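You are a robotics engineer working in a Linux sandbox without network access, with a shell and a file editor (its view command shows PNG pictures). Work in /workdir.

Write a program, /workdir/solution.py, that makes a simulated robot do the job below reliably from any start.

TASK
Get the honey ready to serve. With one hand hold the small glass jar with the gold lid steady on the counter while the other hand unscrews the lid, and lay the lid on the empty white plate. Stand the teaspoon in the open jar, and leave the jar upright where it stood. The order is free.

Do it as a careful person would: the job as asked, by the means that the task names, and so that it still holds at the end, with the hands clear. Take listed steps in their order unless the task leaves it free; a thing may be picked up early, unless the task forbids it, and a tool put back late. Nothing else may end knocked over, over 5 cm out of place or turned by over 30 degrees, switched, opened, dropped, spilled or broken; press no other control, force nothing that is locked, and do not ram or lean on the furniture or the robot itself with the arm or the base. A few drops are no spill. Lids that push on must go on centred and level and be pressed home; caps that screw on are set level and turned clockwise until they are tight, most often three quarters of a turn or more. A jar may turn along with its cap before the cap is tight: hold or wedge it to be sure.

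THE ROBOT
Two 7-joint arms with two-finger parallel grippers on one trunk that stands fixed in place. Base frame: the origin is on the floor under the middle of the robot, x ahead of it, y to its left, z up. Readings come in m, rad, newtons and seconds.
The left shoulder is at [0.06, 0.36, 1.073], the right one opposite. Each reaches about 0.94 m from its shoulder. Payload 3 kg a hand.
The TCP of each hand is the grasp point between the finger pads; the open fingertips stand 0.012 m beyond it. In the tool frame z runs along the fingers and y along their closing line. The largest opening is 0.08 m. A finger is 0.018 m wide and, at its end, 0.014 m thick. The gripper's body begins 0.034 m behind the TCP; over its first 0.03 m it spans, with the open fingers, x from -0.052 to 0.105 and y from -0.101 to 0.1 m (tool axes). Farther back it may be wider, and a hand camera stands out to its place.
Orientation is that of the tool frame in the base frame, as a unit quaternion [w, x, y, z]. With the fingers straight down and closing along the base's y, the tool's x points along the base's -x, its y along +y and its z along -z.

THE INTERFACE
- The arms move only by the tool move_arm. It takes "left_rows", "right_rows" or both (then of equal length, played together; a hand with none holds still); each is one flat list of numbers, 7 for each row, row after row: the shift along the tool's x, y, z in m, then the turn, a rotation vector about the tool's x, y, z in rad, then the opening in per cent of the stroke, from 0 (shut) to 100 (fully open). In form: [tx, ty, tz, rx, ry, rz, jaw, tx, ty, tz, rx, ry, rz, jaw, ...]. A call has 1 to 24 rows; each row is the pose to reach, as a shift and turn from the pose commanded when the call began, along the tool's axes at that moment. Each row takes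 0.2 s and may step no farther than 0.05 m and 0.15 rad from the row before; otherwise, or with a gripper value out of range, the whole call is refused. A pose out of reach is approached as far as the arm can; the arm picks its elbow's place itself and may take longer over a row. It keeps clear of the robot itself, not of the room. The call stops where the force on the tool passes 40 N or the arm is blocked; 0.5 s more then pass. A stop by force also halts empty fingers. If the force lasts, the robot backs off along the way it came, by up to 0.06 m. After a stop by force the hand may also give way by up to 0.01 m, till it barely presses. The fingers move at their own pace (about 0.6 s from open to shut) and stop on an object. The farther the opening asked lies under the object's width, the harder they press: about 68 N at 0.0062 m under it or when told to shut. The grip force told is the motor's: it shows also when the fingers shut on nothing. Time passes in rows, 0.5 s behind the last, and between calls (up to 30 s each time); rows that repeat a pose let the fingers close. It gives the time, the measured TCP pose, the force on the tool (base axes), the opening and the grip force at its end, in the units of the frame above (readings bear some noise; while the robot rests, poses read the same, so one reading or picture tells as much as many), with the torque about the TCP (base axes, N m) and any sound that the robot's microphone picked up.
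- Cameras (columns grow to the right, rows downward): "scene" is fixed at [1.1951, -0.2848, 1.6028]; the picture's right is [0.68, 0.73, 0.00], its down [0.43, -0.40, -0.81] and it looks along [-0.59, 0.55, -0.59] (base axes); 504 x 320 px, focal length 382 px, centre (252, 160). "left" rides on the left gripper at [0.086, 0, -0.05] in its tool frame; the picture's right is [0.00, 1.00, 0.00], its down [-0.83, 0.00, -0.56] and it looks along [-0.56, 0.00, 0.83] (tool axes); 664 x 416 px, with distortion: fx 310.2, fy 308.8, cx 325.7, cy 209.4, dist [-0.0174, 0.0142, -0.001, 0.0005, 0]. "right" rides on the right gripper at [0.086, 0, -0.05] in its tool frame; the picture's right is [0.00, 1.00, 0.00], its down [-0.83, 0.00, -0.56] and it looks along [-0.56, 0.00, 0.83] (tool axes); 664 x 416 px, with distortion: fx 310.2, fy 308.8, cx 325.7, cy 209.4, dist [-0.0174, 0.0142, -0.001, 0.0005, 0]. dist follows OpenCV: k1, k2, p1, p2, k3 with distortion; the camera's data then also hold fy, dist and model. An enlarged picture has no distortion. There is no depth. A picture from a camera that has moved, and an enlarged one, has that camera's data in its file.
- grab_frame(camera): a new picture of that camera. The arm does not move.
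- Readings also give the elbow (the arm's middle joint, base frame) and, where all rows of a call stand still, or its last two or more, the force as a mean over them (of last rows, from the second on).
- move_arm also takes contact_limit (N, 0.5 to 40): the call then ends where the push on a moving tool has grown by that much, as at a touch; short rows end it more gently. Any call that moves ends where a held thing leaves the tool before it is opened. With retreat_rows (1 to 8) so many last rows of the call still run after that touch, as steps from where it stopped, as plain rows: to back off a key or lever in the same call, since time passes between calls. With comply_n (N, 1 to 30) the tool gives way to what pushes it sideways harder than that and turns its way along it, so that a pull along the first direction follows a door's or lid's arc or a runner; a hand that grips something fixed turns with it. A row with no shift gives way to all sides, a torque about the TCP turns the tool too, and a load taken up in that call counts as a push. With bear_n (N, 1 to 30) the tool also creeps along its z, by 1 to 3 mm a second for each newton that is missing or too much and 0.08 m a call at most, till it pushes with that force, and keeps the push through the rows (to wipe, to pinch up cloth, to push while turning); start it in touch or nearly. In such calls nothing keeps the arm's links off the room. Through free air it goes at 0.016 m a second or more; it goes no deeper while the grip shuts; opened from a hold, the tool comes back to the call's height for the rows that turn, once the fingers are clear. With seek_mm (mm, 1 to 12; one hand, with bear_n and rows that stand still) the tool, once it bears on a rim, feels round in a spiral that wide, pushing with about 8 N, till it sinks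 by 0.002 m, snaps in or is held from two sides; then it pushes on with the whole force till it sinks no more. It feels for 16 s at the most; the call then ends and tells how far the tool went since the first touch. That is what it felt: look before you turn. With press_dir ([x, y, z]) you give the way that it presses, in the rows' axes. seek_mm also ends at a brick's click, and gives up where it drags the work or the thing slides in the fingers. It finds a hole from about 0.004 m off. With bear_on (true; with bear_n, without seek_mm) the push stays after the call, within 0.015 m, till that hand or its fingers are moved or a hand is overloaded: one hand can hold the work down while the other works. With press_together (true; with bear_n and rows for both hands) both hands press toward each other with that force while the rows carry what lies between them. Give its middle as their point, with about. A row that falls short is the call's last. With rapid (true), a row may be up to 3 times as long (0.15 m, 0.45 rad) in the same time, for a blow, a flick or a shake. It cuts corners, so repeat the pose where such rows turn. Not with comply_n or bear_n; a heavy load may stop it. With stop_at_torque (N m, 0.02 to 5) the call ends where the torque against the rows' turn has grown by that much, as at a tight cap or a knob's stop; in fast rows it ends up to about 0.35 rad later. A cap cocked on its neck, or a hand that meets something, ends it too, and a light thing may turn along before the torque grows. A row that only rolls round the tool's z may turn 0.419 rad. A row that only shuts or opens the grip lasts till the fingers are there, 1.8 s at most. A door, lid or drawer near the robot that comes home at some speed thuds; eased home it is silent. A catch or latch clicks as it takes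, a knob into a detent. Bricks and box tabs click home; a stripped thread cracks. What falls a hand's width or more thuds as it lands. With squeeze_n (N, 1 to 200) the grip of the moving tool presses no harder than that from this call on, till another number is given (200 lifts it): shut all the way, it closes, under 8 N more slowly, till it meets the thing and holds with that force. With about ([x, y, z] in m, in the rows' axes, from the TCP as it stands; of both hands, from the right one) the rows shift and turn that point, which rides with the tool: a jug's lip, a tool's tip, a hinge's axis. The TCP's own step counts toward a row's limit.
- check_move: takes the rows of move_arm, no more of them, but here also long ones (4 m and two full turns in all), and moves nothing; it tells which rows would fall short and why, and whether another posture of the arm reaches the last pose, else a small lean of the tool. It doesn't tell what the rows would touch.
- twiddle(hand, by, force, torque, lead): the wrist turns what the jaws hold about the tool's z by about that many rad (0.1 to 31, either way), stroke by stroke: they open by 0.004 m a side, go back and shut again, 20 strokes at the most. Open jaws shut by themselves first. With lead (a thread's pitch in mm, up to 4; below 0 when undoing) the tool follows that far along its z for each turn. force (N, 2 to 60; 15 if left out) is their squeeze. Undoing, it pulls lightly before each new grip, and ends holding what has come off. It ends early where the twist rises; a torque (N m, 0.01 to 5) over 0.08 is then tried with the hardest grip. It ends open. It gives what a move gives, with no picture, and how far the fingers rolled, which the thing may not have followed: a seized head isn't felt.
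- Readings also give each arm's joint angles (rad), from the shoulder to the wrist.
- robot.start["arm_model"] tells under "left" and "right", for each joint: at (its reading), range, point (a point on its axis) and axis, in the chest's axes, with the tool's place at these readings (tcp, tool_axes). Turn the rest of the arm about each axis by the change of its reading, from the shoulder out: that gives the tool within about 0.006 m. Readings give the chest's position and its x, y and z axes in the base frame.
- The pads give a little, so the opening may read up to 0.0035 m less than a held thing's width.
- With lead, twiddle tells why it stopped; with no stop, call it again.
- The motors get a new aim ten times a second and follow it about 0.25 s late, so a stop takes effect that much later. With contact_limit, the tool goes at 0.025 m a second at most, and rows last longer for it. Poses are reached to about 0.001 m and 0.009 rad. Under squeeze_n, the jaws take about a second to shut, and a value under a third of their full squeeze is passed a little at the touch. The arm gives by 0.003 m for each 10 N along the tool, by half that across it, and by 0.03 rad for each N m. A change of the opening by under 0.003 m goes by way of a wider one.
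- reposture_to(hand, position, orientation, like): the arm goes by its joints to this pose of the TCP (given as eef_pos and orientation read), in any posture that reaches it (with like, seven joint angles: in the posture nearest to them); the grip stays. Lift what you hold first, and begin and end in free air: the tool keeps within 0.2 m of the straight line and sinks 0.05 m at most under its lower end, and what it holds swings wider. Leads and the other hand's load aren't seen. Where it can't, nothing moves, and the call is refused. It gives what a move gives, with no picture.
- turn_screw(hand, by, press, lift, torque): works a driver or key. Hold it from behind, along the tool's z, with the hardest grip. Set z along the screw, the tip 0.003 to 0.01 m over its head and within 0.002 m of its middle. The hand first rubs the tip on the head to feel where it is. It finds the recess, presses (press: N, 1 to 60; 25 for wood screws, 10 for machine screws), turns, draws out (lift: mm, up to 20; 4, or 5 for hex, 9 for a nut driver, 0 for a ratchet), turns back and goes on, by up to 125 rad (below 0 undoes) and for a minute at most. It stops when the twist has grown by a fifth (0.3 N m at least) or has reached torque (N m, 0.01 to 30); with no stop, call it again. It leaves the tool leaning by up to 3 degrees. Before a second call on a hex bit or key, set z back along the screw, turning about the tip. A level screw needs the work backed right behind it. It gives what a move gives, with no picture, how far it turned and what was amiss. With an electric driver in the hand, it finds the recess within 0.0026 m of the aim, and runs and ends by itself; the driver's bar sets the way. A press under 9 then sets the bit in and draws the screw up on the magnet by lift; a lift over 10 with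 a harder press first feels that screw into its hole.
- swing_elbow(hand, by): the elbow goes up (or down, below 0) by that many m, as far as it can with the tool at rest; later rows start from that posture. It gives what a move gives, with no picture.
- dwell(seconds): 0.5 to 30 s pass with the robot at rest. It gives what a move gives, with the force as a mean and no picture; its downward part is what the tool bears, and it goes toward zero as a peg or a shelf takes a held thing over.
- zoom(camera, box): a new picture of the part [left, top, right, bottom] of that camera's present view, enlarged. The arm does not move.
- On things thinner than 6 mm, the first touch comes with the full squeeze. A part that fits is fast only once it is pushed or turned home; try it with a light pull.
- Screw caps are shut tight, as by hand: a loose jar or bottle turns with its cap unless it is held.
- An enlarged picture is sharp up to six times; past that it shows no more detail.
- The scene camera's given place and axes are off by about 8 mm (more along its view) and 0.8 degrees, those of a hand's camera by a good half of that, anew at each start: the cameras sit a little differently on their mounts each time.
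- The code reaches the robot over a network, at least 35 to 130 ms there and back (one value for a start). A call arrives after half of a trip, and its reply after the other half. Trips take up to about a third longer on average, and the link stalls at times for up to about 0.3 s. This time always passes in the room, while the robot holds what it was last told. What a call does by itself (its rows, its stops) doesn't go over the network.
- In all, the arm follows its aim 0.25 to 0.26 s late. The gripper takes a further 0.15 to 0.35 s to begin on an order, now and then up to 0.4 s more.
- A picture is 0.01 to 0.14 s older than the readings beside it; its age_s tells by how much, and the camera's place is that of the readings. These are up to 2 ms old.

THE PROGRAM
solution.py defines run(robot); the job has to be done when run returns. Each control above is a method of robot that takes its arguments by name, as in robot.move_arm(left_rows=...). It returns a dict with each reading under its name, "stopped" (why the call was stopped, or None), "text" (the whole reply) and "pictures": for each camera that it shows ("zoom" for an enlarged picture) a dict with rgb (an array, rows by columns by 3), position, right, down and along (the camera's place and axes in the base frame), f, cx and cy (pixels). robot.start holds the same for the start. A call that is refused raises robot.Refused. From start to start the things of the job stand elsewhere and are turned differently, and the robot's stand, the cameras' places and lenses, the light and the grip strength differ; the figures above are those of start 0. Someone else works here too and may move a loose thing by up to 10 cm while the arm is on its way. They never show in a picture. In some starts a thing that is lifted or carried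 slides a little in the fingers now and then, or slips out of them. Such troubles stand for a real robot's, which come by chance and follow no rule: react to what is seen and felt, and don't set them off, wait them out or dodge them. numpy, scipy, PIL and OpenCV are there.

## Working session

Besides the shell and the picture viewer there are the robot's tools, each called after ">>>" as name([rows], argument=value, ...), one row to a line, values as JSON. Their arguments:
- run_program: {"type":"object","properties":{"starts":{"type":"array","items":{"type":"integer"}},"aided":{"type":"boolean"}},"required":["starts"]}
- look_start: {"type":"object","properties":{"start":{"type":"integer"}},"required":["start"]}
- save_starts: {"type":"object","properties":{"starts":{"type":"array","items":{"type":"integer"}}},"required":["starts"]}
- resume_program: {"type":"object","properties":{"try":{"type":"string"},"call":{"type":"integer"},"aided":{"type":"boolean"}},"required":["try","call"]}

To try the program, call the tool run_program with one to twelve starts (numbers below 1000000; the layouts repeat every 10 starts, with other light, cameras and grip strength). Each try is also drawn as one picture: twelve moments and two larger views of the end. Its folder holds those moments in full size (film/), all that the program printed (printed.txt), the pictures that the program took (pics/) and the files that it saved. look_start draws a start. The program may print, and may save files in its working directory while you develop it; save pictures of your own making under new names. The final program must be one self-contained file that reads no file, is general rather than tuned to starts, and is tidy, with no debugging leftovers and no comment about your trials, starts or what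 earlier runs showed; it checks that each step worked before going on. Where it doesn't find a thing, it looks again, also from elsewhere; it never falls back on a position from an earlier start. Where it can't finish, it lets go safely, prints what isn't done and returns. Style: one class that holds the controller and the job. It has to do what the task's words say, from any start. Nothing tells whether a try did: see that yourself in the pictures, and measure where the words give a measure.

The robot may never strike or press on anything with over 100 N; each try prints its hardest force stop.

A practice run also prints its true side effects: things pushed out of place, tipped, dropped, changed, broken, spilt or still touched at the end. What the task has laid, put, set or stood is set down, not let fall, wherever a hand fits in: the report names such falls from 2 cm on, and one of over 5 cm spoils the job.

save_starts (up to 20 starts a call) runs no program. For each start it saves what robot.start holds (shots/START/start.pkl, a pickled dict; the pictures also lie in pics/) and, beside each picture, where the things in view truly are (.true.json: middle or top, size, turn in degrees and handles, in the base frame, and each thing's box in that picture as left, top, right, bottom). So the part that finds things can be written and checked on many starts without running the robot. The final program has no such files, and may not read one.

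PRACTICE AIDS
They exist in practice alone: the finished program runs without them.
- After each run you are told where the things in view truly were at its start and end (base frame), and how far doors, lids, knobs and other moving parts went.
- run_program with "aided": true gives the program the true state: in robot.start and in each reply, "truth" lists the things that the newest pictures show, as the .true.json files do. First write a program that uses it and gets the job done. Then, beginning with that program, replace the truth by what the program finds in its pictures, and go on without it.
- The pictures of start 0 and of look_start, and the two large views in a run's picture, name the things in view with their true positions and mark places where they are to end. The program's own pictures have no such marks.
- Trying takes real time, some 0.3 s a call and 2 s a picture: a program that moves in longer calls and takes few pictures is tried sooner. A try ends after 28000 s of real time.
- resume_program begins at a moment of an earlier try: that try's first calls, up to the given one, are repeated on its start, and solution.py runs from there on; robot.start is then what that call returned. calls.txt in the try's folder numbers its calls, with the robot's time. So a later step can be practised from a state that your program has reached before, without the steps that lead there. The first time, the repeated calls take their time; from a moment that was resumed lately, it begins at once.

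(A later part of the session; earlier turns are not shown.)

```bash
cd /workdir; cat src/35_find.py src/40_track.py
```

```text
    # ------------------------------------------------------ finding things

    @staticmethod
    def offsets(cell, reach):
        """The x and y of a square stencil's cells from its middle."""
        steps = np.arange(-round(reach / cell), round(reach / cell) + 1) * cell
        return np.meshgrid(steps, steps)

    @staticmethod
    def blur(image, sigma):
        return cv2.GaussianBlur(image, (0, 0), sigma)

    @staticmethod
    def mean_under(image, seen, stencil, share=0.6):
        """Mean of what is seen under the stencil at each cell; NaN where less than that share is seen."""
        stencil, seen = (stencil / stencil.sum()).astype(np.float32), seen.astype(np.float32)
        cover = cv2.filter2D(seen, -1, stencil, borderType=cv2.BORDER_CONSTANT)
        total = cv2.filter2D(image * seen, -1, stencil, borderType=cv2.BORDER_CONSTANT)
        return total / np.where(cover > share, cover, np.nan)

    @staticmethod
    def peak(scores, points):
        """The highest score and its x and y."""
        scores = np.nan_to_num(scores, nan=-1.0)
        best = np.unravel_index(np.argmax(scores), scores.shape)
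        return float(scores[best]), points[best][:2]

    @staticmethod
    def brightness(view):
        return np.log(cv2.cvtColor(view.rgb, cv2.COLOR_RGB2GRAY).astype(np.float32) + 10)

    @staticmethod
    def yellowness(view):
        red, green, blue = cv2.split(np.log(view.rgb.astype(np.float32) + 8))
        tint = green - blue - 0.5 * abs(red - green)
        return np.clip((tint - np.percentile(tint, 30)) / 0.5, 0, 1)

    def window(self, near, reach, cell, height=0.0):
        """A grid round a place, or over the whole area."""
        if near is None:
            return self.grid(AREA_CORNER, AREA_SIZE, cell, height)
        return self.grid(near[:2] - reach, (2 * reach, 2 * reach), cell, height)

    def blend(self, views, points, measure):
        """Mean of measure(view) over the views, the sharper ones counting more, and where any sees well."""
        total, weights, well_seen = 0.0, 1e-9, False
        for view in views:
            values, seen = measure(view)
            coarseness = self.coarseness(view, points)
            weight = seen * (0.001 / coarseness) ** 3
            total, weights = total + values * weight, weights + weight
            well_seen = well_seen | (seen & (coarseness < 0.003))
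        return (total / weights).astype(np.float32), well_seen

    def map_counter(self, views):
        """Note where the counter is bare: only there do views from different places show the same specks."""
        points = self.window(None, 0, 0.002)
        total, squares, weights, weight_squares = np.zeros((4, *points.shape[:2]), np.float32)
        for view in views:
            bright, seen = self.sample(view, self.brightness(view), points)
            seen &= self.blur((bright > np.log(252)).astype(np.float32), 3) < 0.1
            specks = self.blur(bright, 1.5) - self.blur(bright, 4)
            weight = (seen * np.clip(2 - self.coarseness(view, points) / 0.003, 0, 1)).astype(np.float32)
            specks *= weight / np.sqrt(self.blur(specks ** 2, 5) + 0.015 ** 2)
            total, squares = total + specks, squares + specks ** 2
            weights, weight_squares = weights + weight, weight_squares + weight ** 2
        agreement = self.blur(total ** 2 - squares, 7) / (self.blur(weights ** 2 - weight_squares, 7) + 0.1)
        bare = cv2.resize(agreement, self.bare.shape[::-1], interpolation=cv2.INTER_AREA) > 0.35
        bare = cv2.morphologyEx(bare.astype(np.uint8), cv2.MORPH_OPEN, np.ones((5, 5)))
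        self.bare = cv2.morphologyEx(bare, cv2.MORPH_CLOSE, np.ones((5, 5))) > 0
        self.front = np.percentile(self.window(None, 0, MAP_CELL)[self.bare, 0], 1)

    def find_lid(self, views, top, near=None):
        """Middle of the gold lid whose top is that high over the counter, or None."""
        cell = 0.002
        points = self.window(near, 0.2, cell, top - LID_HEIGHT / 2)
        gold, seen = self.blend(views, points, lambda view: self.sample(view, self.yellowness(view), points))
        radius = np.hypot(*self.offsets(cell, 0.06))
        score, middle = self.peak(self.mean_under(gold, seen, radius < LID_RADIUS, 0.45) - 1.5
                                  * self.mean_under(gold, seen, abs(radius - 0.053) < 0.007, 0.3), points)
        self.debug = [score]
        if score < 0.35:
            return None
        cell = 0.0004
        points = self.window(middle, 0.08, cell, top)
        x, y = self.offsets(cell, 0.066)

        def fit(view):
            away = self.eye(view)[0] - self.spot(middle, top)
            outline = np.minimum.reduce([
                np.hypot(x - away[0] * part, y - away[1] * part) - (LID_RADIUS - 0.0008) * (1 - part)
                for part in np.linspace(0, LID_HEIGHT / (away[2] + LID_HEIGHT), 8)])
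            gold, seen = self.sample(view, self.yellowness(view), points)
            edge = (self.mean_under(gold, seen, abs(outline + 0.002) < 0.002, 0.5)
                    - self.mean_under(gold, seen, abs(outline - 0.002) < 0.002, 0.5))
            self.debug.append(self.peak(edge, points)[0])
            return self.peak(edge, points)

        fits = map(fit, sorted(views, key=lambda view: self.coarseness(view, self.spot(middle, top))))
        return next((exact for score, exact in fits if score > 0.3 and np.linalg.norm(exact - middle) < 0.015), None)

    def find_plate(self, views, near=None):
        """Middle of the plain disc with a crisp rim of the plate's size, or None."""
        cell = 0.002
        points = self.window(near, 0.26, cell, PLATE_HEIGHT)

        def speckle(view):
            bright, seen = self.sample(view, self.blur(self.brightness(view), 0.6), points)
            return np.minimum(abs(self.blur(bright, 1.0) - self.blur(bright, 2.5)) / 0.02, 1), seen

        specks, seen = self.blend(views, points, speckle)
        radius = np.hypot(*self.offsets(cell, 0.14))
        plain = (self.mean_under(specks, seen, abs(radius - 0.125) < 0.015, 0.3)
                 - self.mean_under(specks, seen, radius < 0.08, 0.3))
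        score, middle = self.peak(np.where(plain > 0.2, self.rings(views, points, cell, PLATE_RADIUS), 0), points)
        self.debug = score
        return middle if score > 0.55 else None

    def edge_marks(self, view, points, sigma, faint):
        """The lie of edges on a grid, as cosine and sine of twice their normal's angle; faint ones count less."""
        bright, seen = self.sample(view, self.brightness(view), points)
        dy, dx = np.gradient(self.blur(bright, sigma))
        energy = dx * dx + dy * dy + faint ** 2
        return np.array([(dx * dx - dy * dy) / energy, 2 * dx * dy / energy]), seen

    def lengthwise(self, straight, slanted, azimuth):
        """How much such edges run along an azimuth."""
        cos, sin, _ = self.heading(2 * azimuth).astype(np.float32)
        return -cos * straight - sin * slanted

    def rings(self, views, points, cell, radius):
        """For each point of a grid, how much the edges at that distance run round it; half a ring in sight will do."""
        (straight, slanted), seen = self.blend(views, points, lambda view: self.edge_marks(view, points, 0.7, 0.04))
        x, y = self.offsets(cell, radius + 0.005)
        ring, angle = abs(np.hypot(x, y) - radius) < 0.0022, 2 * np.arctan2(y, x)
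        cover, *edges = (cv2.filter2D(np.float32(marks * seen), -1, np.float32(ring * way / ring.sum()),
                                      borderType=cv2.BORDER_CONSTANT)
                         for marks, way in ((1, 1), (straight, np.cos(angle)), (slanted, np.sin(angle))))
        return sum(edges) / np.maximum(cover, 0.5)

    def find_mouth(self, views, near=None):
        """Middle of the open jar, by the crisp ring of its mouth, or None."""
        cell = 0.0007 if near is not None else 0.001
        points = self.window(near, 0.17, cell, JAR_HEIGHT)
        score, middle = self.peak(self.rings(views, points, cell, MOUTH_RADIUS - 0.0015), points)
        self.debug = score
        return middle if score > 0.3 else None

    def spoon_marks(self, view, points):
        """Darkness, glints and the lie of edges on a grid, each against its surroundings."""
        rows, columns = points.shape[:2]
        fine = cv2.resize(points, (2 * columns, 2 * rows), interpolation=cv2.INTER_LINEAR)
        bright, seen = self.sample(view, self.brightness(view), fine)
        dull = cv2.morphologyEx(bright, cv2.MORPH_OPEN, cv2.getStructuringElement(cv2.MORPH_ELLIPSE, (9, 9)))
        dy, dx = np.gradient(self.blur(bright, 0.9))
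        energy = self.blur(dx * dx + dy * dy, 2) + 0.015 ** 2
        marks = np.dstack([-dull, np.minimum(bright - dull, 0.5), (dx * dx - dy * dy) / energy, 2 * dx * dy / energy])
        marks = cv2.resize(marks, (columns, rows), interpolation=cv2.INTER_AREA)
        seen = cv2.erode(seen[::2, ::2].astype(np.float32), np.ones((3, 3)))
        marks -= self.blur(marks * seen[..., None], 15) / (self.blur(seen, 15)[..., None] + 1e-6)
        marks[..., 0] = np.clip(marks[..., 0], -0.15, 0.5)
        return np.moveaxis(marks, 2, 0), seen > 0

    def past_jar(self, view):
        """The view without what the jar hides."""
        balls = np.array([self.spot(self.at["jar"], height) for height in (0.02, 0.05, 0.08)])
        reach = np.minimum(view.reach, self.sight_range(view, balls, np.full(3, JAR_RADIUS + 0.005)))
        return SimpleNamespace(**{**vars(view), "reach": reach})

    def find_spoon(self, views, near=None):
        """The x and y of the lying spoon's middle and the azimuth from its handle to its bowl, or None."""
        cell = 0.002
        points = self.window(near, 0.2, cell, SPOON_HEIGHT / 2)
        points = points[:, (points[0, :, 0] > self.front + 0.01) & (points[0, :, 0] < FARTHEST)]
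        (dark, glints, straight, slanted), seen = self.blend(
            views, points, lambda view: self.spoon_marks(self.past_jar(view), points))
        seen &= self.room_at(points) > 0
        x, y = self.offsets(cell, 0.09)
        beliefs = [(place, -0.4) for place in self.false_spoons]
        if "spoon" in self.things:
            beliefs.append((self.at["spoon"], 0.5))

        def fit(azimuth):
            cos, sin, _ = self.heading(azimuth)
            along, across = x * cos + y * sin, abs(y * cos - x * sin)
            oval = np.hypot((along - 0.0485) / 0.0215, across / 0.0145)
            shaft = (along > -SPOON_LENGTH / 2) & (along < 0.024)
            bowl, handle = (self.mean_under(marks, seen, inside, 0.8) - self.mean_under(marks, seen, beside, 0.5)
                            for marks, inside, beside in (
                                (4 * dark + 12 * glints, oval < 1, abs(oval - 1.6) < 0.3),
                                (3 * dark + 8 * glints + 3 * self.lengthwise(straight, slanted, azimuth),
                                 shaft * np.clip(3 - across / cell, 0, 1), shaft & (abs(across - 0.0125) < 0.0035))))
            scores = np.minimum(bowl, handle) + 0.3 * np.maximum(bowl, handle)
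            self.maps[azimuth] = scores.copy(), points
            for place, bonus in beliefs:
                if self.heading(place[2]) @ self.heading(azimuth) > 0.97:
                    scores += bonus * (np.linalg.norm(points[..., :2] - place[:2], axis=2) < 0.02)
            return (*self.peak(scores, points), azimuth)

        self.maps = {}
        rough = max(map(fit, range(0, 360, 6)), key=lambda result: result[0])[2]
        score, middle, azimuth = max(map(fit, rough + np.arange(-4, 5)), key=lambda result: result[0])
        self.debug = score
        return np.append(middle, azimuth) if score > (1.5 if near is None else 2.0) else None

    def spoon_in_jar(self, view):
        """Whether a view from above shows crisp detail inside the jar and a handle that hides part of its rim."""
        radii = np.arange(0.004, 0.031, 0.0003)
        ways = np.array([self.heading(azimuth) for azimuth in range(-4, 364)])
        points = self.spot(self.at["jar"], JAR_HEIGHT) + ways[:, None] * radii[:, None]
        bright = self.brightness(view)
        detail, _ = self.sample(view, abs(self.blur(bright, 1.2) - self.blur(bright, 2.5)), points[:, radii < 0.019])
        rim, _ = self.sample(view, self.blur(bright, 0.7), points[:, radii > 0.022])
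        rings = np.convolve(abs(np.diff(rim, axis=1)).mean(axis=1), np.ones(9), "valid")
        self.debug = np.percentile(detail, 95), np.median(detail), rings.min() / np.median(rings)
        return bool(np.percentile(detail, 95) > 0.03 and rings.min() < 0.45 * np.median(rings))

    def find_held_tip(self, empty, view, pose):
        """The held spoon's tip in the tool frame, or None, by the detail that it adds to a still camera's view."""
        change = self.brightness(view) - self.brightness(empty)
        change = abs(self.blur(change, 0.8) - self.blur(change, 2.5))
        noise = np.percentile(change, 30) * 2
        change = np.clip((self.blur(change, 1.2) - noise) / (0.02 + noise), 0, 1)
        eye = pose[1].T @ (self.eye(view)[0] - pose[0])
        length = np.linalg.norm(self.spoon_in_hand - SPOON_PIVOT)
        back, across = np.meshgrid(np.arange(0, 0.077, 0.002), np.arange(-17, 18) * 0.002, indexing="ij")
        handle, fits = (back > BOWL_LENGTH) & (abs(across) < 0.011), []
        for angle in np.arctan2(*self.spoon_in_hand[::2]) + np.radians(np.arange(-70, 45)):
            way = np.array([np.sin(angle), 0, np.cos(angle)])
            aside = np.cross(way, eye - length * way)
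            aside /= np.linalg.norm(aside)
            local = SPOON_PIVOT + (length - back)[..., None] * way + across[..., None] * aside
            strip, _ = self.sample(view, change, pose[0] + local @ pose[1].T)
            bowl, halo, beside = (np.hypot((back - BOWL_LENGTH / 2) / (BOWL_LENGTH / 2 + out),
                                           across / (np.hypot(BOWL_WIDTH / 2 * aside[1], 0.005) + out)) < 1
                                  for out in (0.002, 0.007, 0.015))
            stands_out = strip[bowl].mean() - strip[beside & ~halo & ~handle].mean()
            goes_on = (strip * handle).max(axis=1)[handle.any(axis=1)].mean()
            fits.append((stands_out * goes_on, SPOON_PIVOT + length * way))
        score, tip = max(fits, key=lambda fit: fit[0])
        self.debug = score
        self.maps = change
        return tip if score > 0.3 else None

    def find(self, name, views, near=None):
        if name == "jar":
            return self.find_mouth(views, near) if self.jar_open else self.find_lid(views, LID_TOP, near)
        if name == "lid":
            return self.find_lid(views, LID_HEIGHT + PLATE_WELL / 2, near)
        return self.find_plate(views, near) if name == "plate" else self.find_spoon(views, near)

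    # ------------------------------------------------------- keeping track

    def note(self, name, place, margin=0.04):
        """Remember where a thing is, and its bulk as upright cylinders; the counter round it counts as free."""
        self.at[name] = place
        self.unsure.pop(name, None)
        radius, top = BULK[name]
        middles = [place] if name != "spoon" else [place[:2] + along * self.heading(place[2])[:2]
                                                   for along in np.linspace(-0.056, 0.056, 5)]
        self.things[name] = [(*middle, radius, self.counter + top) for middle in middles]
        if name == "jar" and self.spoon_stands:
            self.things[name].append((*place, 0.045, self.counter + SPOON_LENGTH + 0.005))
        cells = self.window(None, 0, MAP_CELL)[..., :2]
        for middle in middles:
            self.bare |= np.linalg.norm(cells - middle, axis=2) < radius + margin
        free = (self.bare | (cells[..., 0] < self.front + 0.04)).astype(np.uint8)
        self.room = cv2.distanceTransform(free, cv2.DIST_L2, 5) * MAP_CELL

    def apart(self, name, place):
        return np.linalg.norm(self.at[name][:2] - place[:2])

    def room_for(self, name, places):
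        """Level gap from each of these places to the other things and the clutter."""
        spots = np.array([self.spot(place) for place in places])
        posts = [post for other, thing in self.things.items() if other != name for post in thing]
        return np.minimum(self.gap_to_posts(spots[:, None], np.zeros(1), posts), self.room_at(spots))

    def free_spots(self, name, near, wanted_gap):
        """Free places on the counter: those near `near`, with room all round and clear of the edge first."""
        spots = self.grid((self.front + 0.08, -0.36), (0.85 - self.front - 0.08, 0.76), 0.04).reshape(-1, 3)[:, :2]
        gaps = self.room_for(name, spots)
        costs = (np.linalg.norm(spots - near[:2], axis=1) - 2 * np.minimum(gaps, wanted_gap)
                 - 1.5 * np.minimum(spots[:, 0] - self.front, wanted_gap))
        return [spots[n] for n in np.argsort(costs) if gaps[n] > 0.09]

    def free_hands(self):
        return [hand for hand in HANDS if not self.held[hand]]

    def holder_of(self, name):
        return next((hand for hand in HANDS if self.held[hand] == name), None)

    def tour(self, stray=0.0):
        """Views of the whole counter within reach, from places up to `stray` off the usual ones."""
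        views = []
        for hand in self.free_hands():
            if not self.held[OTHER[hand]]:
                self.park(OTHER[hand])
            for x, y, azimuth, pitch, camera_up in TOUR:
                place = self.spot((x, y * SIDE[hand]) + self.rng.uniform(-stray, stray, 2), 0.31)
                choice = self.choose(hand, [[(place, self.aim(azimuth * SIDE[hand], pitch, camera_up))]])
                if choice is not None:
                    self.travel(hand, choice[1][0])
                    views.append(self.look(hand))
        return views

    @staticmethod
    def viewpoint(target, tool, distance):
        """The pose with these tool axes from which the hand's camera has the target in the middle."""
        dip = np.radians(CAMERA_DIP)
        return target - tool @ (CAMERA_AT + distance * np.array([-np.sin(dip), 0, np.cos(dip)])), tool

    def look_at(self, place):
        """A list with a view of a place, as straight from above as a free hand can take it."""
        hands = sorted(self.free_hands(), key=lambda hand: -SIDE[hand] * place[1])
        for pitch, hand in itertools.product((90 - CAMERA_DIP, 40, 22), hands):
            in_the_way = len(hands) == 2 and np.linalg.norm(self.pose(OTHER[hand])[0][:2] - place) < 0.4
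            paths = [[self.viewpoint(self.spot(place), self.aim(azimuth, pitch), 0.32)]
                     for azimuth in range(-150, 181, 30)]
            choice = self.choose(hand, paths, seeds=6, other=False if in_the_way else None)
            if choice is not None:
                if in_the_way:
                    self.park(OTHER[hand])
                self.travel(hand, choice[1][0])
                return [self.look(hand)]
        return []

    def sight(self, name, view):
        """Take a last look at a thing; the step is off if the thing isn't where it was."""
        before = self.at[name]
        found = self.find(name, [view], before)
        if found is None:
            self.unsure[name] = before[:2]
            raise Setback(f"the {name} is not to be seen where it was")
        self.note(name, found)
        if self.apart(name, before) > 0.015 or name == "spoon" and np.cos(np.radians(found[2] - before[2])) < 0.97:
            raise Setback(f"the {name} is not where it was")

    def found_at_jar(self, name):
        """Look whether the lid is on the jar or the spoon in it, and note that."""
        views = self.look_at(self.at["jar"])
        if not views:
            raise Setback("no camera can look down on the jar")
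        if name == "lid":
            self.jar_open = self.find_lid(views, LID_TOP, self.at["jar"]) is None
            return not self.jar_open
        closer = self.look_closer(views[0], self.spot(self.at["jar"], JAR_HEIGHT), 0.12)
        self.sight("jar", views[0])
        self.spoon_stands = self.spoon_in_jar(closer)
        self.note("jar", self.at["jar"])
        return self.spoon_stands

    def searches(self, name, near):
        """Ever more views in which to look for a thing, and where in them: first round where it was."""
        views = []
        if name == "plate" and near is not None:
            views.append(self.look_from_afar(near))
            yield views, near
        for shift in ((0, 0), (0.09, 0.08), (0.06, -0.12), (-0.07, 0.02)) if near is not None else ():
            views += self.look_at(near + shift)
            if views:
                yield views, near
        yield views + self.tour(stray=0.05) + [self.look_from_afar(AREA_MIDDLE, 0.8)], None

    def locate(self):
        """Find a thing whose place is unsure."""
        name = next(name for name in BULK if name in self.unsure)
        near = self.unsure[name]
        if name in ("lid", "spoon") and near is not None and self.apart("jar", near) < 0.1:
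            if self.jar_open and self.found_at_jar(name):
                del self.unsure[name]
                return
        for views, place in self.searches(name, near):
            found = self.find(name, views, place)
            if found is not None:
                return self.note(name, found)
        raise Setback(f"the {name} is not to be seen")

    def survey(self):
        """Calibrate the cameras, map the counter and find the things."""
        views = [self.look(camera) for camera in CAMERAS] + [self.look_from_afar(AREA_MIDDLE, 0.6)]
        self.calibrate(views)
        views += self.tour()
        self.calibrate(views)
        self.map_counter(views)
        self.unsure = dict.fromkeys(("jar", "plate", "spoon"))
        self.surveyed = True
        for name in list(self.unsure):
            found = self.find(name, views)
            if found is None:
                return
            self.note(name, found, margin=0.04 + BULK[name][1])

    def inspect(self):
        self.unsure.update({name: self.at[name] for name in ("jar", "plate", "lid")})
        self.inspected = True
```

```bash
cd /workdir; cat src/50_handle.py src/60_jar.py
```

```text
    # ------------------------------------------------------------ handling

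    def way_in(self, place, tool):
        """Three poses that lead to a grasp: down from a safe height, then along the fingers."""
        short = place - BACK_OFF * tool[:, 2]
        return [(np.append(short[:2], max(short[2] + 0.02, self.counter + HOVER)), tool), (short, tool), (place, tool)]

    def has_lost(self, hand):
        return bool(self.held[hand]) and self.width(hand) < max(0.002, self.grip_width[hand] - 0.025)

    def check_hold(self, hand):
        if self.has_lost(hand):
            raise Setback(f"the {self.held[hand]} has slipped out of the {hand} hand")

    def check_free(self, hand, stopped):
        """Check a move on which nothing should be met or lost."""
        self.check_hold(hand)
        if stopped:
            raise Setback(f"the {hand} hand was stopped: {stopped}")

    def free_move(self, hand, place, tool=None, **options):
        self.check_free(hand, self.move(hand, place, tool, **options))

    def touch_down(self, hand, depth, step=0.0015):
        """Lower the hand gently by up to that depth; tells whether it met something."""
        stopped = self.shift(hand, -depth * UP, step=step, contact_limit=2.5)
        self.check_hold(hand)
        return bool(stopped)

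    def grasp(self, hand, name):
        """Shut the fingers and check by their width that they have the thing."""
        least, most = GRIP_WIDTHS[name]
        if not least < self.set_jaw(hand, 0, SQUEEZE) < most:
            if name != "lid" or self.jar_open:
                self.unsure[name] = self.at[name][:2]
            raise Setback(f"the {hand} hand has not got the {name}")
        self.held[hand] = name
        self.grip_width[hand] = self.width(hand)

    def carry_lid(self, hand):
        place, tool = self.pose(hand)
        self.load[hand] = np.array([(*(tool.T @ (-LID_HEIGHT / 2 * UP)), LID_RADIUS)])
        self.things.pop("lid", None)
        self.lid_set_down = False

    def carry_spoon(self, hand, tip):
        """Remember that the hand has the spoon, with the tip at that place in the tool frame."""
        self.spoon_in_hand = tip
        self.load[hand] = np.array([(*(part * tip), 0.016) for part in (0.88, 0.65, 0.4)])
        self.things.pop("spoon", None)

    def let_go(self, hand):
        """Open the fingers and leave by the way in; what they held wants a new look."""
        place, tool = self.pose(hand)
        name, load = self.held[hand], self.load[hand]
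        if name and (name != "lid" or self.jar_open):
            self.unsure[name] = (place + tool @ load[-1, :3] if len(load) else place)[:2]
        self.held[hand], self.load[hand] = None, np.zeros((0, 4))
        if self.jaw[hand] < 0.01:
            self.set_jaw(hand, min(self.width(hand) + 0.018, OPENING))
        if place[2] < self.counter + HOVER - 0.01:
            for place, _ in self.way_in(place, tool)[1::-1]:
                self.move(hand, place, step=0.015)
        if self.jaw[hand] < OPENING:
            self.set_jaw(hand, OPENING)

    def put_away(self):
        """Lay the spoon or the lid on a free spot of the counter."""
        hand = self.holder_of("spoon") or self.holder_of("lid")
        name, pitch, camera_up, reach = self.held[hand], LID_PITCH, True, 0.0
        if name == "spoon":
            angle = np.degrees(np.arctan2(*self.spoon_in_hand[::2]))
            pitch, camera_up, reach = np.clip(abs(angle) + 8, 50, 130), angle > 0, 0.045
        self.park(OTHER[hand])
        azimuths = np.arange(-150, 181, 30)
        for spot in self.free_spots(name, (self.pose(hand)[0][:2] + WORK_SPOT) / 2, 0.2)[:30]:
            paths = [[(self.spot(spot, height) - reach * self.heading(azimuth), self.aim(azimuth, pitch, camera_up))
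                      for height in (HOVER, 0.08, 0.018)] for azimuth in azimuths]
            choice = self.choose(hand, paths, merit=np.cos(np.radians(azimuths + 20 * SIDE[hand])), seeds=6,
                                 touching=("counter",))
            if choice is not None:
                self.travel(hand, choice[1][0])
                self.touch_down(hand, HOVER - 0.06, step=0.005) or self.touch_down(hand, 0.06)
                return self.let_go(hand)
        raise Setback(f"there is no free spot for the {name}")

    def recover(self):
        """Get the hands clear after a setback; a lid or spoon that is still well held is kept."""
        for hand in sorted(HANDS, key=lambda hand: self.held[hand] == "jar"):
            name = self.held[hand]
            if name == "spoon" and not self.has_lost(hand) or name == "lid" and self.jar_open and not self.has_lost(hand):
                place = self.pose(hand)[0]
                over_jar = self.apart("jar", place) < 0.07
                rise = self.counter + (JAR_HEIGHT + SPOON_LENGTH if over_jar and name == "spoon" else HOVER) - place[2]
                self.shift(hand, max(rise, 0) * UP, step=0.01)
                if not self.has_lost(hand):
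                    continue
            elif name == "jar":
                self.shift(hand, -(CARRY_LIFT + 0.01) * UP, step=0.0015, contact_limit=2.5)
            self.let_go(hand)

    # ------------------------------------------------------------- the jar

    def hold_pose(self, jar, azimuth, lift=0.0):
        return self.spot(jar, HOLD_HEIGHT + lift) - 0.004 * self.heading(azimuth), self.aim(azimuth, HOLD_PITCH)

    def take_jar(self, hand, azimuth, posture):
        self.travel(hand, posture)
        self.sight("jar", self.look(hand))
        self.free_move(hand, *self.way_in(*self.hold_pose(self.at["jar"], azimuth))[1], step=0.02)
        self.sight("jar", self.look(hand))
        self.unsure["jar"] = self.at["jar"]
        self.free_move(hand, *self.hold_pose(self.at["jar"], azimuth), step=0.005, contact_limit=3)
        self.grasp(hand, "jar")
        del self.unsure["jar"]

    def press_jar_down(self, hand):
        place, tool = self.pose(hand)
        self.play(hand, [(place, tool)] * 5, bear_n=10, press_dir=(-tool.T @ UP).tolist(), bear_on=True)

    def plan_carrying(self, goal):
        """Hand, azimuth, first posture and line to carry the jar to the goal, round other things and unturned; or None."""
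        way = goal - self.at["jar"]
        aside = np.array([-way[1], way[0]]) / (np.linalg.norm(way) + 1e-6)
        parts = np.linspace(0, 1, 13)[:, None]
        bows = (0, 0.03, -0.03, 0.06, -0.06, 0.1, -0.1)
        lines = [self.at["jar"] + parts * way + bow * np.sin(np.pi * parts) * aside for bow in bows]
        for line in sorted(lines, key=lambda line: -np.minimum(self.room_for("jar", line), JAR_RADIUS + 0.02).sum()):
            plans = []
            for hand in HANDS if line[:, 0].min() > min(self.front + 0.05, *line[[0, -1], 0]) - 0.001 else ():
                azimuths = -SIDE[hand] * np.arange(-30, 136, 15)
                paths = [self.way_in(*self.hold_pose(line[0], azimuth))
                         + [self.hold_pose(place, azimuth, CARRY_LIFT) for place in line[::2]]
                         + self.way_in(*self.hold_pose(goal, azimuth))[::-1] for azimuth in azimuths]
                scores, postures = self.rate(hand, paths, touching=("jar",), other=False)
                if scores.max() > 0:
                    plans.append((scores.max(), hand, azimuths[scores.argmax()], postures[scores.argmax(), 0], line))
            if plans:
                return max(plans, key=lambda plan: plan[0])[1:]
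        return None

    def carry_jar(self, plan):
        if plan is None:
            raise Setback("there is no way to carry the jar where it is wanted")
        hand, azimuth, posture, line = plan
        self.park(OTHER[hand])
        self.take_jar(hand, azimuth, posture)
        self.homes.setdefault("jar", self.at["jar"])
        self.free_move(hand, self.pose(hand)[0] + CARRY_LIFT * UP, step=0.006)
        corners = [self.pose(hand)] + [self.hold_pose(place, azimuth, CARRY_LIFT) for place in line[1:]]
        poses = self.along(corners, 0.015)
        self.check_free(hand, self.play(hand, poses + poses[-1:], contact_limit=4))
        if not self.touch_down(hand, CARRY_LIFT + 0.008):
            raise Setback("the jar has found no footing")
        self.let_go(hand)

    def plan_making_room(self, suits):
        """A plan to carry the jar to a free spot near the work spot for which suits() holds, or None."""
        stood = self.at["jar"]
        for spot in self.free_spots("jar", 0.75 * WORK_SPOT + 0.25 * stood, 0.15)[:30]:
            self.note("jar", spot)
            self.things["jar"].append((*spot, JAR_RADIUS + 0.02, self.counter + JAR_HEIGHT))
            suitable = suits()
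            self.note("jar", stood)
            plan = suitable and self.plan_carrying(spot)
            if plan:
                return plan
        return None

    def return_jar(self):
        self.carry_jar(self.plan_carrying(self.homes["jar"]))

    def plate_hand(self):
        return "left" if self.at["plate"][1] > 0 else "right"

    def plate_bearing(self):
        """The azimuth from that hand's shoulder to the plate."""
        x, y = self.at["plate"] - self.chains[self.plate_hand()]["points"][1, :2]
        return np.degrees(np.arctan2(y, x))

    def plate_nearer(self, by):
        return self.at["plate"] - by * self.heading(self.plate_bearing())[:2]

    def lid_pose(self, azimuth, lift=0.0):
        return self.spot(self.at["jar"], LID_TOP + lift), self.aim(azimuth, LID_PITCH)

    def plan_strokes(self, hold_azimuth, hold_posture):
        """First and last azimuth of the widest strokes that the holding hand leaves room for, and a posture; or None."""
        swings = [hold_azimuth + 180 + np.array([first, first + sweep]) for sweep in (2 * WIDEST_SWING, 50, 35)
                  for first in np.unique(np.linspace(-WIDEST_SWING, WIDEST_SWING - sweep, 3))]
        paths = [self.way_in(*self.lid_pose((first + last) / 2))
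                 + [self.lid_pose(first + part * (last - first)) for part in (0.25, 0, 0.25, 0.5, 0.75, 1)]
                 for first, last in swings]
        choice = self.choose(self.plate_hand(), paths, merit=np.ptp(swings, axis=1) / 40,
                             touching=("jar", "hand"), other=hold_posture)
        return choice and (*swings[choice[0]], choice[1][0])

    def plan_holding(self):
        """Azimuth and first posture of a hold on the jar that lets the hand on the plate's side work, or None."""
        holder = OTHER[self.plate_hand()]
        azimuths = -SIDE[holder] * np.arange(40, 131, 10)
        paths = [self.way_in(*self.hold_pose(self.at["jar"], azimuth)) for azimuth in azimuths]
        scores, postures = self.rate(holder, paths, touching=("jar",), other=False)
        plans = []
        for n in np.flatnonzero(scores > 0):
            strokes = self.plan_strokes(azimuths[n], postures[n, -1])
            if strokes:
                plans.append((scores[n] + (strokes[1] - strokes[0]) / 40, azimuths[n], postures[n, 0]))
        return max(plans, key=lambda plan: plan[0])[1:] if plans else None

    def open_jar(self):
        """Hold the jar down with one hand and unscrew the lid with the hand on the plate's side."""
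        opener = self.plate_hand()
        plan = self.plan_holding()
        if plan is None:
            return self.carry_jar(self.plan_making_room(self.plan_holding))
        self.park(opener)
        self.take_jar(OTHER[opener], *plan)
        self.press_jar_down(OTHER[opener])
        strokes = self.plan_strokes(plan[0], self.joints(OTHER[opener]))
        if strokes is None:
            raise Setback("the lid is out of reach")
        first, last, posture = strokes
        self.travel(opener, posture)
        self.sight("jar", self.look(opener))
        self.free_move(opener, *self.lid_pose((first + last) / 2, 0.02), step=0.015)
        self.free_move(opener, *self.lid_pose((first + last) / 2), step=0.004, contact_limit=4)
        self.unscrew(opener, first, last)
        self.jar_open = True
        self.carry_lid(opener)
        self.free_move(opener, *self.lid_pose((first + last) / 2, 0.025), turn=0.08)
        self.free_move(opener, self.pose(opener)[0] - 0.05 * self.pose(opener)[1][:, 2], step=0.015)

    def unscrew(self, hand, first, last):
        """Turn the lid anticlockwise, stroke by stroke, till a light pull lifts it off."""
        for _ in range(int(720 / (last - first))):
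            rise, next_rise = np.minimum(THREAD_PITCH / 360 * (self.lid_turned + np.array([0, last - first])), 0.003)
            self.free_move(hand, *self.lid_pose(first, rise))
            self.grasp(hand, "lid")
            self.free_move(hand, *self.lid_pose(last, next_rise), turn=0.09)
            self.lid_turned += last - first
            if self.lid_turned >= 270:
                if not self.shift(hand, 0.015 * UP, step=0.001, contact_limit=4):
                    return
                self.free_move(hand, *self.lid_pose(last, next_rise))
                self.press_jar_down(OTHER[hand])
            self.held[hand] = None
            self.set_jaw(hand, OPENING)
        raise Setback("the lid does not come off")

    # ------------------------------------------------------------- the lid

    def lid_paths(self, place):
        """Ways to come down on a place with the lid, or on the lid, from all sides."""
        return [[(self.spot(place, height), self.aim(azimuth, LID_PITCH))
                 for height in (HOVER, 0.08, PLATE_WELL + LID_HEIGHT)] for azimuth in range(-150, 181, 15)]

    def plan_laying(self, hand, **setting):
        """The pose that lays the lid on the plate, as near its middle as may be, and the first posture; or None."""
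        for off in (0, 0.02, 0.035):
            paths = self.lid_paths(self.plate_nearer(off))
            choice = self.choose(hand, paths, seeds=6, touching=("plate", "counter", "lid"), **setting)
            if choice is not None:
                return paths[choice[0]][-1], choice[1][0]
        return None

    def lay_lid(self):
        hand = self.holder_of("lid")
        plan = self.plan_laying(hand)
        if plan is None:
            self.park(OTHER[hand])
            plan = self.plan_laying(hand)
        if plan is None:
            return self.put_away()
        (place, tool), posture = plan
        self.travel(hand, posture)
        self.sight("plate", self.look(hand))
        self.free_move(hand, place + 0.025 * UP, tool, step=0.02)
        if not self.touch_down(hand, 0.035):
            raise Setback("the lid has not met the plate")
        self.let_go(hand)
        self.lid_set_down = True

    def pick_lid(self):
        hand = self.plate_hand()
        self.park(OTHER[hand])
        paths = self.lid_paths(self.at["lid"])
        choice = self.choose(hand, paths, seeds=6, touching=("plate", "counter", "lid"))
        if choice is None:
            return self.clear_jar_from("lid")
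        self.travel(hand, choice[1][0])
        self.sight("lid", self.look(hand))
        self.free_move(hand, self.spot(self.at["lid"], 0.045), paths[choice[0]][-1][1], step=0.02)
        self.touch_down(hand, 0.035)
        self.grasp(hand, "lid")
        self.carry_lid(hand)
        self.free_move(hand, self.pose(hand)[0] + 0.06 * UP, step=0.012)

    def clear_jar_from(self, name):
        """Make room for the hand by a thing that can't be picked up."""
        if self.apart("jar", self.at[name]) > 0.2:
            raise Setback(f"the {name} is out of reach")
        self.carry_jar(self.plan_making_room(lambda: self.apart("jar", self.at[name]) > 0.2))
```

```bash
cd /workdir; cat src/70_spoon.py src/80_plate.py src/90_job.py
```

```text
    # ----------------------------------------------------------- the spoon

    def spoon_grasp(self, lean, camera_up, skew):
        """The pose with the fingers' lowest corners on the counter by the handle's end, the tip in it, the opening."""
        azimuth, back = self.at["spoon"][2], 0.055 - 0.0003 * lean - (0.01 if skew else 0)
        tool = self.aim(azimuth + skew, 90 - lean, camera_up)
        corner = np.array([-FINGER_HALF_WIDTH if camera_up else FINGER_HALF_WIDTH, 0, FINGER_TIP])
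        to_tip = (back + SPOON_LENGTH / 2) * self.heading(azimuth + (skew + 90) % 180 - 90) + 0.004 * UP
        place = self.spot(self.at["spoon"]) - back * self.heading(azimuth) - tool @ corner
        return place, tool, corner + tool.T @ to_tip, 0.03 + 0.04 * abs(self.heading(skew)[1])

    def plan_picking(self, hands, grips, rate_use):
        """Hand, grip and first posture to pick the spoon up, or None; rate_use(hand, tip) rates what is to follow."""
        for skews in SKEWS:
            plans = []
            for hand, (rank, (lean, camera_up)), skew in itertools.product(hands, enumerate(grips), skews):
                place, tool, tip, opening = self.spoon_grasp(lean, camera_up, skew)
                sights = [self.aim(self.at["spoon"][2] + skew, pitch, camera_up)
                          for pitch in ((58, 75, 40) if camera_up else (85,))]
                paths = [[self.viewpoint(self.spot(self.at["spoon"]), sight, 0.24), (place + 0.06 * UP, tool),
                          (place, tool)] for sight in sights]
                scores, postures = self.rate(hand, paths, touching=("spoon", "counter"), jaw=opening, other=False)
                use = rate_use(hand, tip) if scores.max() > 0 else -1
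                if use > 0:
                    plans.append((scores.max() + use - 0.1 * rank, hand, (lean, camera_up, skew),
                                  postures[scores.argmax(), 0]))
            if plans:
                return max(plans, key=lambda plan: plan[0])[1:]
        return None

    def pick_spoon(self, hand, grip, posture):
        """Take the spoon up by its handle; fingers that come askew only turn it into line for the next try."""
        self.park(OTHER[hand])
        self.travel(hand, posture)
        self.sight("spoon", self.look(hand))
        place, tool, tip, self.jaw[hand] = self.spoon_grasp(*grip)
        self.unsure["spoon"] = self.at["spoon"][:2]
        self.free_move(hand, place + 0.06 * UP, tool)
        self.free_move(hand, place + 0.025 * UP, tool, step=0.015)
        if not self.touch_down(hand, 0.031) or self.pose(hand)[0][2] > place[2] + 0.004:
            raise Setback("the fingers have not come down beside the spoon")
        if grip[2] % 180:
            self.set_jaw(hand, 0.009, squeeze=10)
            del self.things["spoon"]
            return self.let_go(hand)
        # The fingers stop short of shutting at first, so that they don't crush a handle that rolls over.
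        if any(self.set_jaw(hand, 0.0035, squeeze) < 0.005 for squeeze in (6, SQUEEZE)):
            self.false_spoons.append(self.at["spoon"])
            del self.things["spoon"]
            raise Setback("the fingers have not found the spoon's handle")
        self.grasp(hand, "spoon")
        del self.unsure["spoon"]
        self.carry_spoon(hand, tip)
        self.tries_with_spoon = 0
        self.free_move(hand, self.pose(hand)[0] + 0.06 * UP, step=0.012)

    def standing_path(self, tip, azimuth):
        """Poses that bring the spoon upright over the jar from the side, lower it to the bottom and back off."""
        angle = np.degrees(np.arctan2(*tip[::2]))
        tool = self.aim(azimuth, 92 - abs(angle), angle < 0)
        place = self.spot(self.at["jar"], JAR_FLOOR) - 0.004 * self.heading(azimuth) - tool @ tip
        return [(place + 0.115 * UP - 0.09 * self.heading(azimuth), tool), (place + 0.115 * UP, tool),
                (place + 0.06 * UP, tool)] + self.way_in(place, tool)[::-1]

    def plan_standing(self, hand, tip, azimuths=None, **setting):
        """Score, azimuth and postures of the best way to stand the spoon: crosswise and clear of the counter's edge."""
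        azimuths = -SIDE[hand] * np.arange(-60, 136, 15) if azimuths is None else np.array(azimuths)
        paths = [self.standing_path(tip, azimuth) for azimuth in azimuths]
        scores, postures = self.rate(hand, paths, seeds=8, touching=("jar", "counter"), **setting)
        risks = self.edge_risk(np.array([path[0][0] for path in paths]))
        scores += (scores > 0) * (2 + 0.3 * np.cos(np.radians(azimuths + 65 * SIDE[hand])) - 1.5 * risks.clip(0, 1))
        return scores.max(), azimuths[scores.argmax()], postures[scores.argmax()]

    def post_watcher(self, watcher, azimuth, postures):
        """Bring the free hand's camera to where it sees the spoon over the jar, best aslant from the front."""
        ways = list(itertools.product((-140, -125, -110, -95, -80, 80, 95, 110, 125, 140), (15, 0)))
        paths = [[self.viewpoint(self.spot(self.at["jar"], JAR_HEIGHT + 0.04), self.aim(azimuth + turn, pitch), 0.3)]
                 for turn, pitch in ways]
        rated = [self.rate(watcher, paths, other=posture) for posture in postures[[0, 3]]]
        scores = np.minimum(rated[0][0], rated[1][0])
        if scores.max() <= 0:
            raise Setback("the other hand can't watch the jar")
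        merit = np.array([-abs(abs(turn) - 120) / 30 for turn, _ in ways])
        merit += self.rng.uniform(0, self.tries_with_spoon - 1, len(ways))
        self.travel(watcher, rated[0][1][np.argmax(np.where(scores > 0, scores + merit, -np.inf)), 0])

    def sight_tip(self, hand, empty, view):
        """See how the spoon lies in the fingers; gives how far its tip is from where it was thought to be."""
        expected, tip = self.spoon_in_hand, self.find_held_tip(empty, view, self.pose(hand))
        self.check_hold(hand)
        if tip is None:
            raise Setback("the spoon is not to be seen in the hand")
        self.carry_spoon(hand, tip)
        return np.linalg.norm(tip - expected)

    def aim_spoon(self, hand, azimuth):
        """Bring the tip over the jar's mouth, as the other hand's camera sees it; gives the pose at the bottom."""
        empty = self.look(OTHER[hand])
        self.sight("jar", empty)
        for _ in range(3):
            self.free_move(hand, *self.standing_path(self.spoon_in_hand, azimuth)[1])
            surprise = self.sight_tip(hand, empty, self.look(OTHER[hand]))
            if self.plan_standing(hand, self.spoon_in_hand, [azimuth], start=self.joints(hand))[0] < 0:
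                raise Setback("the spoon has turned too far in the fingers")
            if surprise < 0.015:
                return self.standing_path(self.spoon_in_hand, azimuth)[3]
        raise Setback("the spoon keeps turning in the fingers")

    def plan_fetching(self):
        """A plan to pick the spoon up in a way that suits what it is wanted for next, or None."""
        if self.plate_is_next():
            return self.plan_picking([self.plate_hand()], [LEVER_GRIP], lambda hand, tip: min(
                self.plan_swing(hand, self.plate_nearer(by), tip, side, WIDEST_SWEEP, other=False)[0]
                for side in (-1, 1) for by in (0, 0.08)))
        return self.plan_picking(HANDS, SPOON_GRIPS, lambda hand, tip: self.plan_standing(hand, tip, other=False)[0])

    def fetch_spoon(self):
        """Pick the spoon up. If no grip suits, the jar is moved first, or else the spoon is laid down anew."""
        plan = self.plan_fetching()
        if plan is None:
            carrying = self.plan_making_room(lambda: self.plan_fetching() and (self.jar_open or self.plan_holding()))
            if carrying:
                return self.carry_jar(carrying)
            plan = self.plan_picking(HANDS, SPOON_GRIPS, lambda hand, tip: 1)
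        return self.pick_spoon(*plan) if plan else self.clear_jar_from("spoon")

    def stand_spoon(self):
        hand = self.holder_of("spoon")
        self.tries_with_spoon += 1
        score, azimuth, postures = self.plan_standing(hand, self.spoon_in_hand, other=False)
        if score < 0:
            return self.put_away()
        if self.tries_with_spoon > 1:
            self.park(OTHER[hand])
        self.travel(hand, postures[0])
        self.post_watcher(OTHER[hand], azimuth, postures)
        place, tool = self.aim_spoon(hand, azimuth)
        self.free_move(hand, place + 0.11 * UP, tool)
        if self.touch_down(hand, 0.085, step=0.005):
            raise Setback("the spoon has met the jar's rim")
        if not self.touch_down(hand, 0.045):
            raise Setback("the spoon has not met the jar's bottom")
        self.let_go(hand)
        self.things["jar"].append((*self.at["jar"], 0.045, self.counter + SPOON_LENGTH))

    # ----------------------------------------------------------- the plate
    # A plate that is beyond the hand's reach is walked nearer with the spoon, and pushed back with the lid on it.

    def swing_path(self, plate, tip, side, sweep, slant, dip):
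        """Poses in which the edge of the spoon's bowl tips the plate onto its foot and swings it round that point.

        The fingers close along the load, so that the spoon doesn't turn between them.
        """
        azimuth = self.plate_bearing()
        outward = [self.heading(azimuth + 180 - side * angle) for angle in 15 + sweep * np.linspace(0.25, 1.25, 5)]
        way = (tip - SPOON_PIVOT) / np.linalg.norm(tip - SPOON_PIVOT)
        load = np.sign(slant) * (UP - 0.25 * outward[2])
        tool = Rotation.align_vectors([self.aim(azimuth + slant, dip)[:, 2], load], [way, (0, 1, 0)],
                                      weights=[np.inf, 1])[0].as_matrix()
        bowl = tool @ (tip - 0.014 * way + 0.003 * np.cross((0, 1, 0), way))
        arc = [self.spot(plate) + PLATE_FOOT * outward[0] + 0.042 * out - bowl for out in outward]
        places = ([arc[0] + 0.055 * UP - 0.1 * self.heading(azimuth), arc[0] + 0.04 * UP]
                  + [place + 0.017 * UP for place in arc] + [arc[-1] + 0.045 * UP])
        return [(place, tool) for place in places]

    def plan_swing(self, hand, plate, tip, side, widest, **setting):
        """Score, path and first posture of the widest swing that the arm can make."""
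        shapes = list(itertools.product(widest * np.array([1, 0.8, 0.62, 0.48]), (15, 25, 35), (32, 35, 38)))
        paths = [self.swing_path(plate, tip, side, sweep, SIDE[hand] * slant, dip) for sweep, slant, dip in shapes]
        scores, postures = self.rate(hand, paths, seeds=8, touching=("plate", "spoon", "counter"), jaw=0, **setting)
        lowest = [min(place[2] + HAND_BALLS[:, :3] @ tool[2] - HAND_BALLS[:, 3]) for _, _, (place, tool), *_ in paths]
        scores[np.array(lowest) < self.counter + 0.012] = -1
        best = np.argmax((scores > 0) * (scores + np.array(shapes)[:, 0] / 15))
        self.debug = shapes[best]
        return scores[best], paths[best], postures[best, 0]

    def plate_is_next(self):
        return not self.lid_laid() and (abs(self.plate_turned) > 15 or self.plate_too_far())

    def plate_too_far(self):
        return self.plan_laying(self.plate_hand(), other=False) is None

    def swing_plate(self):
        """Walk the plate one step nearer, on the side that undoes the turn it has got so far."""
        hand, side = self.holder_of("spoon"), 1 if self.plate_turned >= 0 else -1
        self.tries_with_spoon += 1
        widest = WIDEST_SWEEP if self.plate_too_far() else min(15 + 1.6 * abs(self.plate_turned), WIDEST_SWEEP)
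        score, path, posture = self.plan_swing(hand, self.at["plate"], self.spoon_in_hand, side, widest)
        if score < 0:
            return self.put_away()
        self.travel(hand, posture)
        seen_at = self.at["plate"]
        empty = self.look_from_afar(seen_at)
        self.sight("plate", empty)
        self.free_move(hand, *path[1], step=0.015)
        self.sight_tip(hand, empty, self.look_from_afar(seen_at))
        before = self.at["plate"]
        score, path, _ = self.plan_swing(hand, before, self.spoon_in_hand, side, widest, start=self.joints(hand))
        if score < 0:
            raise Setback("the spoon has turned too far in the fingers")
        self.homes.setdefault("plate", before)
        self.unsure["plate"] = before
        self.free_move(hand, *path[1], step=0.008, turn=0.06)
        self.check_free(hand, self.play(hand, self.along(path[1:-1], 0.004), contact_limit=8))
        self.free_move(hand, *path[-1], step=0.003)
        after = self.find_plate([self.look_from_afar(before)], before)
        if after is not None and np.linalg.norm(after - before) < 1.4 * PLATE_FOOT:
            self.note("plate", after)
            self.plate_turned -= side * np.degrees(2 * np.arcsin(self.apart("plate", before) / 2 / PLATE_FOOT))
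            if self.apart("plate", before) > 0.003:
                self.tries_with_spoon = 0

    def pushing_path(self, short):
        """Poses in which two fingertips push the plate by its rim to that far short of where it stood."""
        way = self.homes["plate"] - self.at["plate"]
        azimuth = np.degrees(np.arctan2(*way[::-1]))
        ahead, tool = self.heading(azimuth), self.aim(azimuth, 42)
        first = self.spot(self.at["plate"], 0.025) - (PLATE_RADIUS + 0.03) * ahead
        last = self.spot(self.homes["plate"], 0.025) - (PLATE_RADIUS + 0.01 + short) * ahead
        return [(first + 0.12 * UP, tool), (first, tool), (last, tool)] + self.way_in(last - 0.015 * ahead, tool)[::-1]

    def push_plate_back(self):
        hand = self.plate_hand()
        self.park(OTHER[hand])
        shorts = np.arange(0, 0.04, 0.004)
        choice = self.choose(hand, [self.pushing_path(short) for short in shorts], merit=-100 * shorts,
                             touching=("plate", "lid"), jaw=0.03)
        if choice is None:
            raise Setback("the plate can't be pushed back")
        self.travel(hand, choice[1][0])
        self.sight("plate", self.look(hand))
        _, first, last, clear, *_ = self.pushing_path(shorts[choice[0]])
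        self.jaw[hand] = 0.03
        self.free_move(hand, first[0] + 0.03 * UP, first[1], step=0.02)
        self.free_move(hand, *first, step=0.004, contact_limit=3)
        self.unsure.update(plate=self.homes["plate"], lid=self.homes["plate"])
        self.free_move(hand, *last, step=0.004, contact_limit=12)
        self.free_move(hand, *clear, step=0.006)
        self.let_go(hand)

    # ------------------------------------------------------------- the job

    def lid_laid(self):
        return self.lid_set_down and "lid" in self.things and self.apart("lid", self.at["plate"]) < 0.06

    def astray(self, name, slack):
        return name in self.homes and self.apart(name, self.homes[name]) > slack

    def release_jar(self):
        self.let_go(self.holder_of("jar"))

    def next_step(self):
        """What is to be done now, or None when all is done."""
        if not self.surveyed:
            return self.survey
        if self.holder_of("jar") and not self.holder_of("lid"):
            return self.release_jar
        if self.unsure:
            return self.locate
        if self.holder_of("lid"):
            return self.lay_lid
        plate_next = self.plate_is_next()
        spoon_next = self.lid_laid() and not self.astray("plate", 0.042) and not self.spoon_stands
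        if self.holder_of("spoon"):
            if self.tries_with_spoon == 2 or not (plate_next or spoon_next):
                return self.put_away
            return self.swing_plate if plate_next else self.stand_spoon
        if plate_next or spoon_next:
            return self.fetch_spoon
        if not self.lid_laid():
            return self.pick_lid if self.jar_open else self.open_jar
        if not self.spoon_stands:
            return self.push_plate_back
        if self.astray("jar", 0.015):
            return self.return_jar
        return None if self.inspected else self.inspect

    def attempt(self, step, *arguments):
        """Run a step; tells whether it went through."""
        try:
            step(*arguments)
        except (Setback, self.robot.Refused) as trouble:
            print(f"Setback: {trouble}")
            return False
        return True

    def wind_up(self):
        """Leave nothing in the hands, the jar in its place if it can be, and the arms clear."""
        self.attempt(self.recover)
        for hand in HANDS:
            if self.held[hand] and not self.attempt(self.put_away):
                self.attempt(self.touch_down, hand, 0.3)
                self.attempt(self.let_go, hand)
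        if self.astray("jar", 0.015) and "jar" not in self.unsure and not self.attempt(self.return_jar):
            self.attempt(self.recover)
        for hand in HANDS:
            self.attempt(self.park, hand)

    def report(self):
        goals = {"unscrewing the lid": self.jar_open, "laying the lid on the plate": self.lid_laid(),
                 "standing the spoon in the jar": self.spoon_stands,
                 "leaving the jar where it stood": not self.astray("jar", 0.03),
                 "leaving the plate where it stood": not self.astray("plate", 0.05),
                 "a last look at it all": self.inspected and not self.unsure}
        undone = [goal for goal, done in goals.items() if not done]
        print("Not done: " + "; ".join(undone) + "." if undone else "The honey is ready to serve.")

    def work(self):
        failures = 0
        for _ in range(MOST_STEPS):
            step = self.next_step()
            if step is None or failures == MOST_FAILURES_IN_A_ROW:
                break
            if self.attempt(step):
                failures = 0
            else:
                failures += 1
                self.attempt(self.recover)
        self.wind_up()
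        self.report()


def run(robot):
    HoneyJob(robot).work()
```

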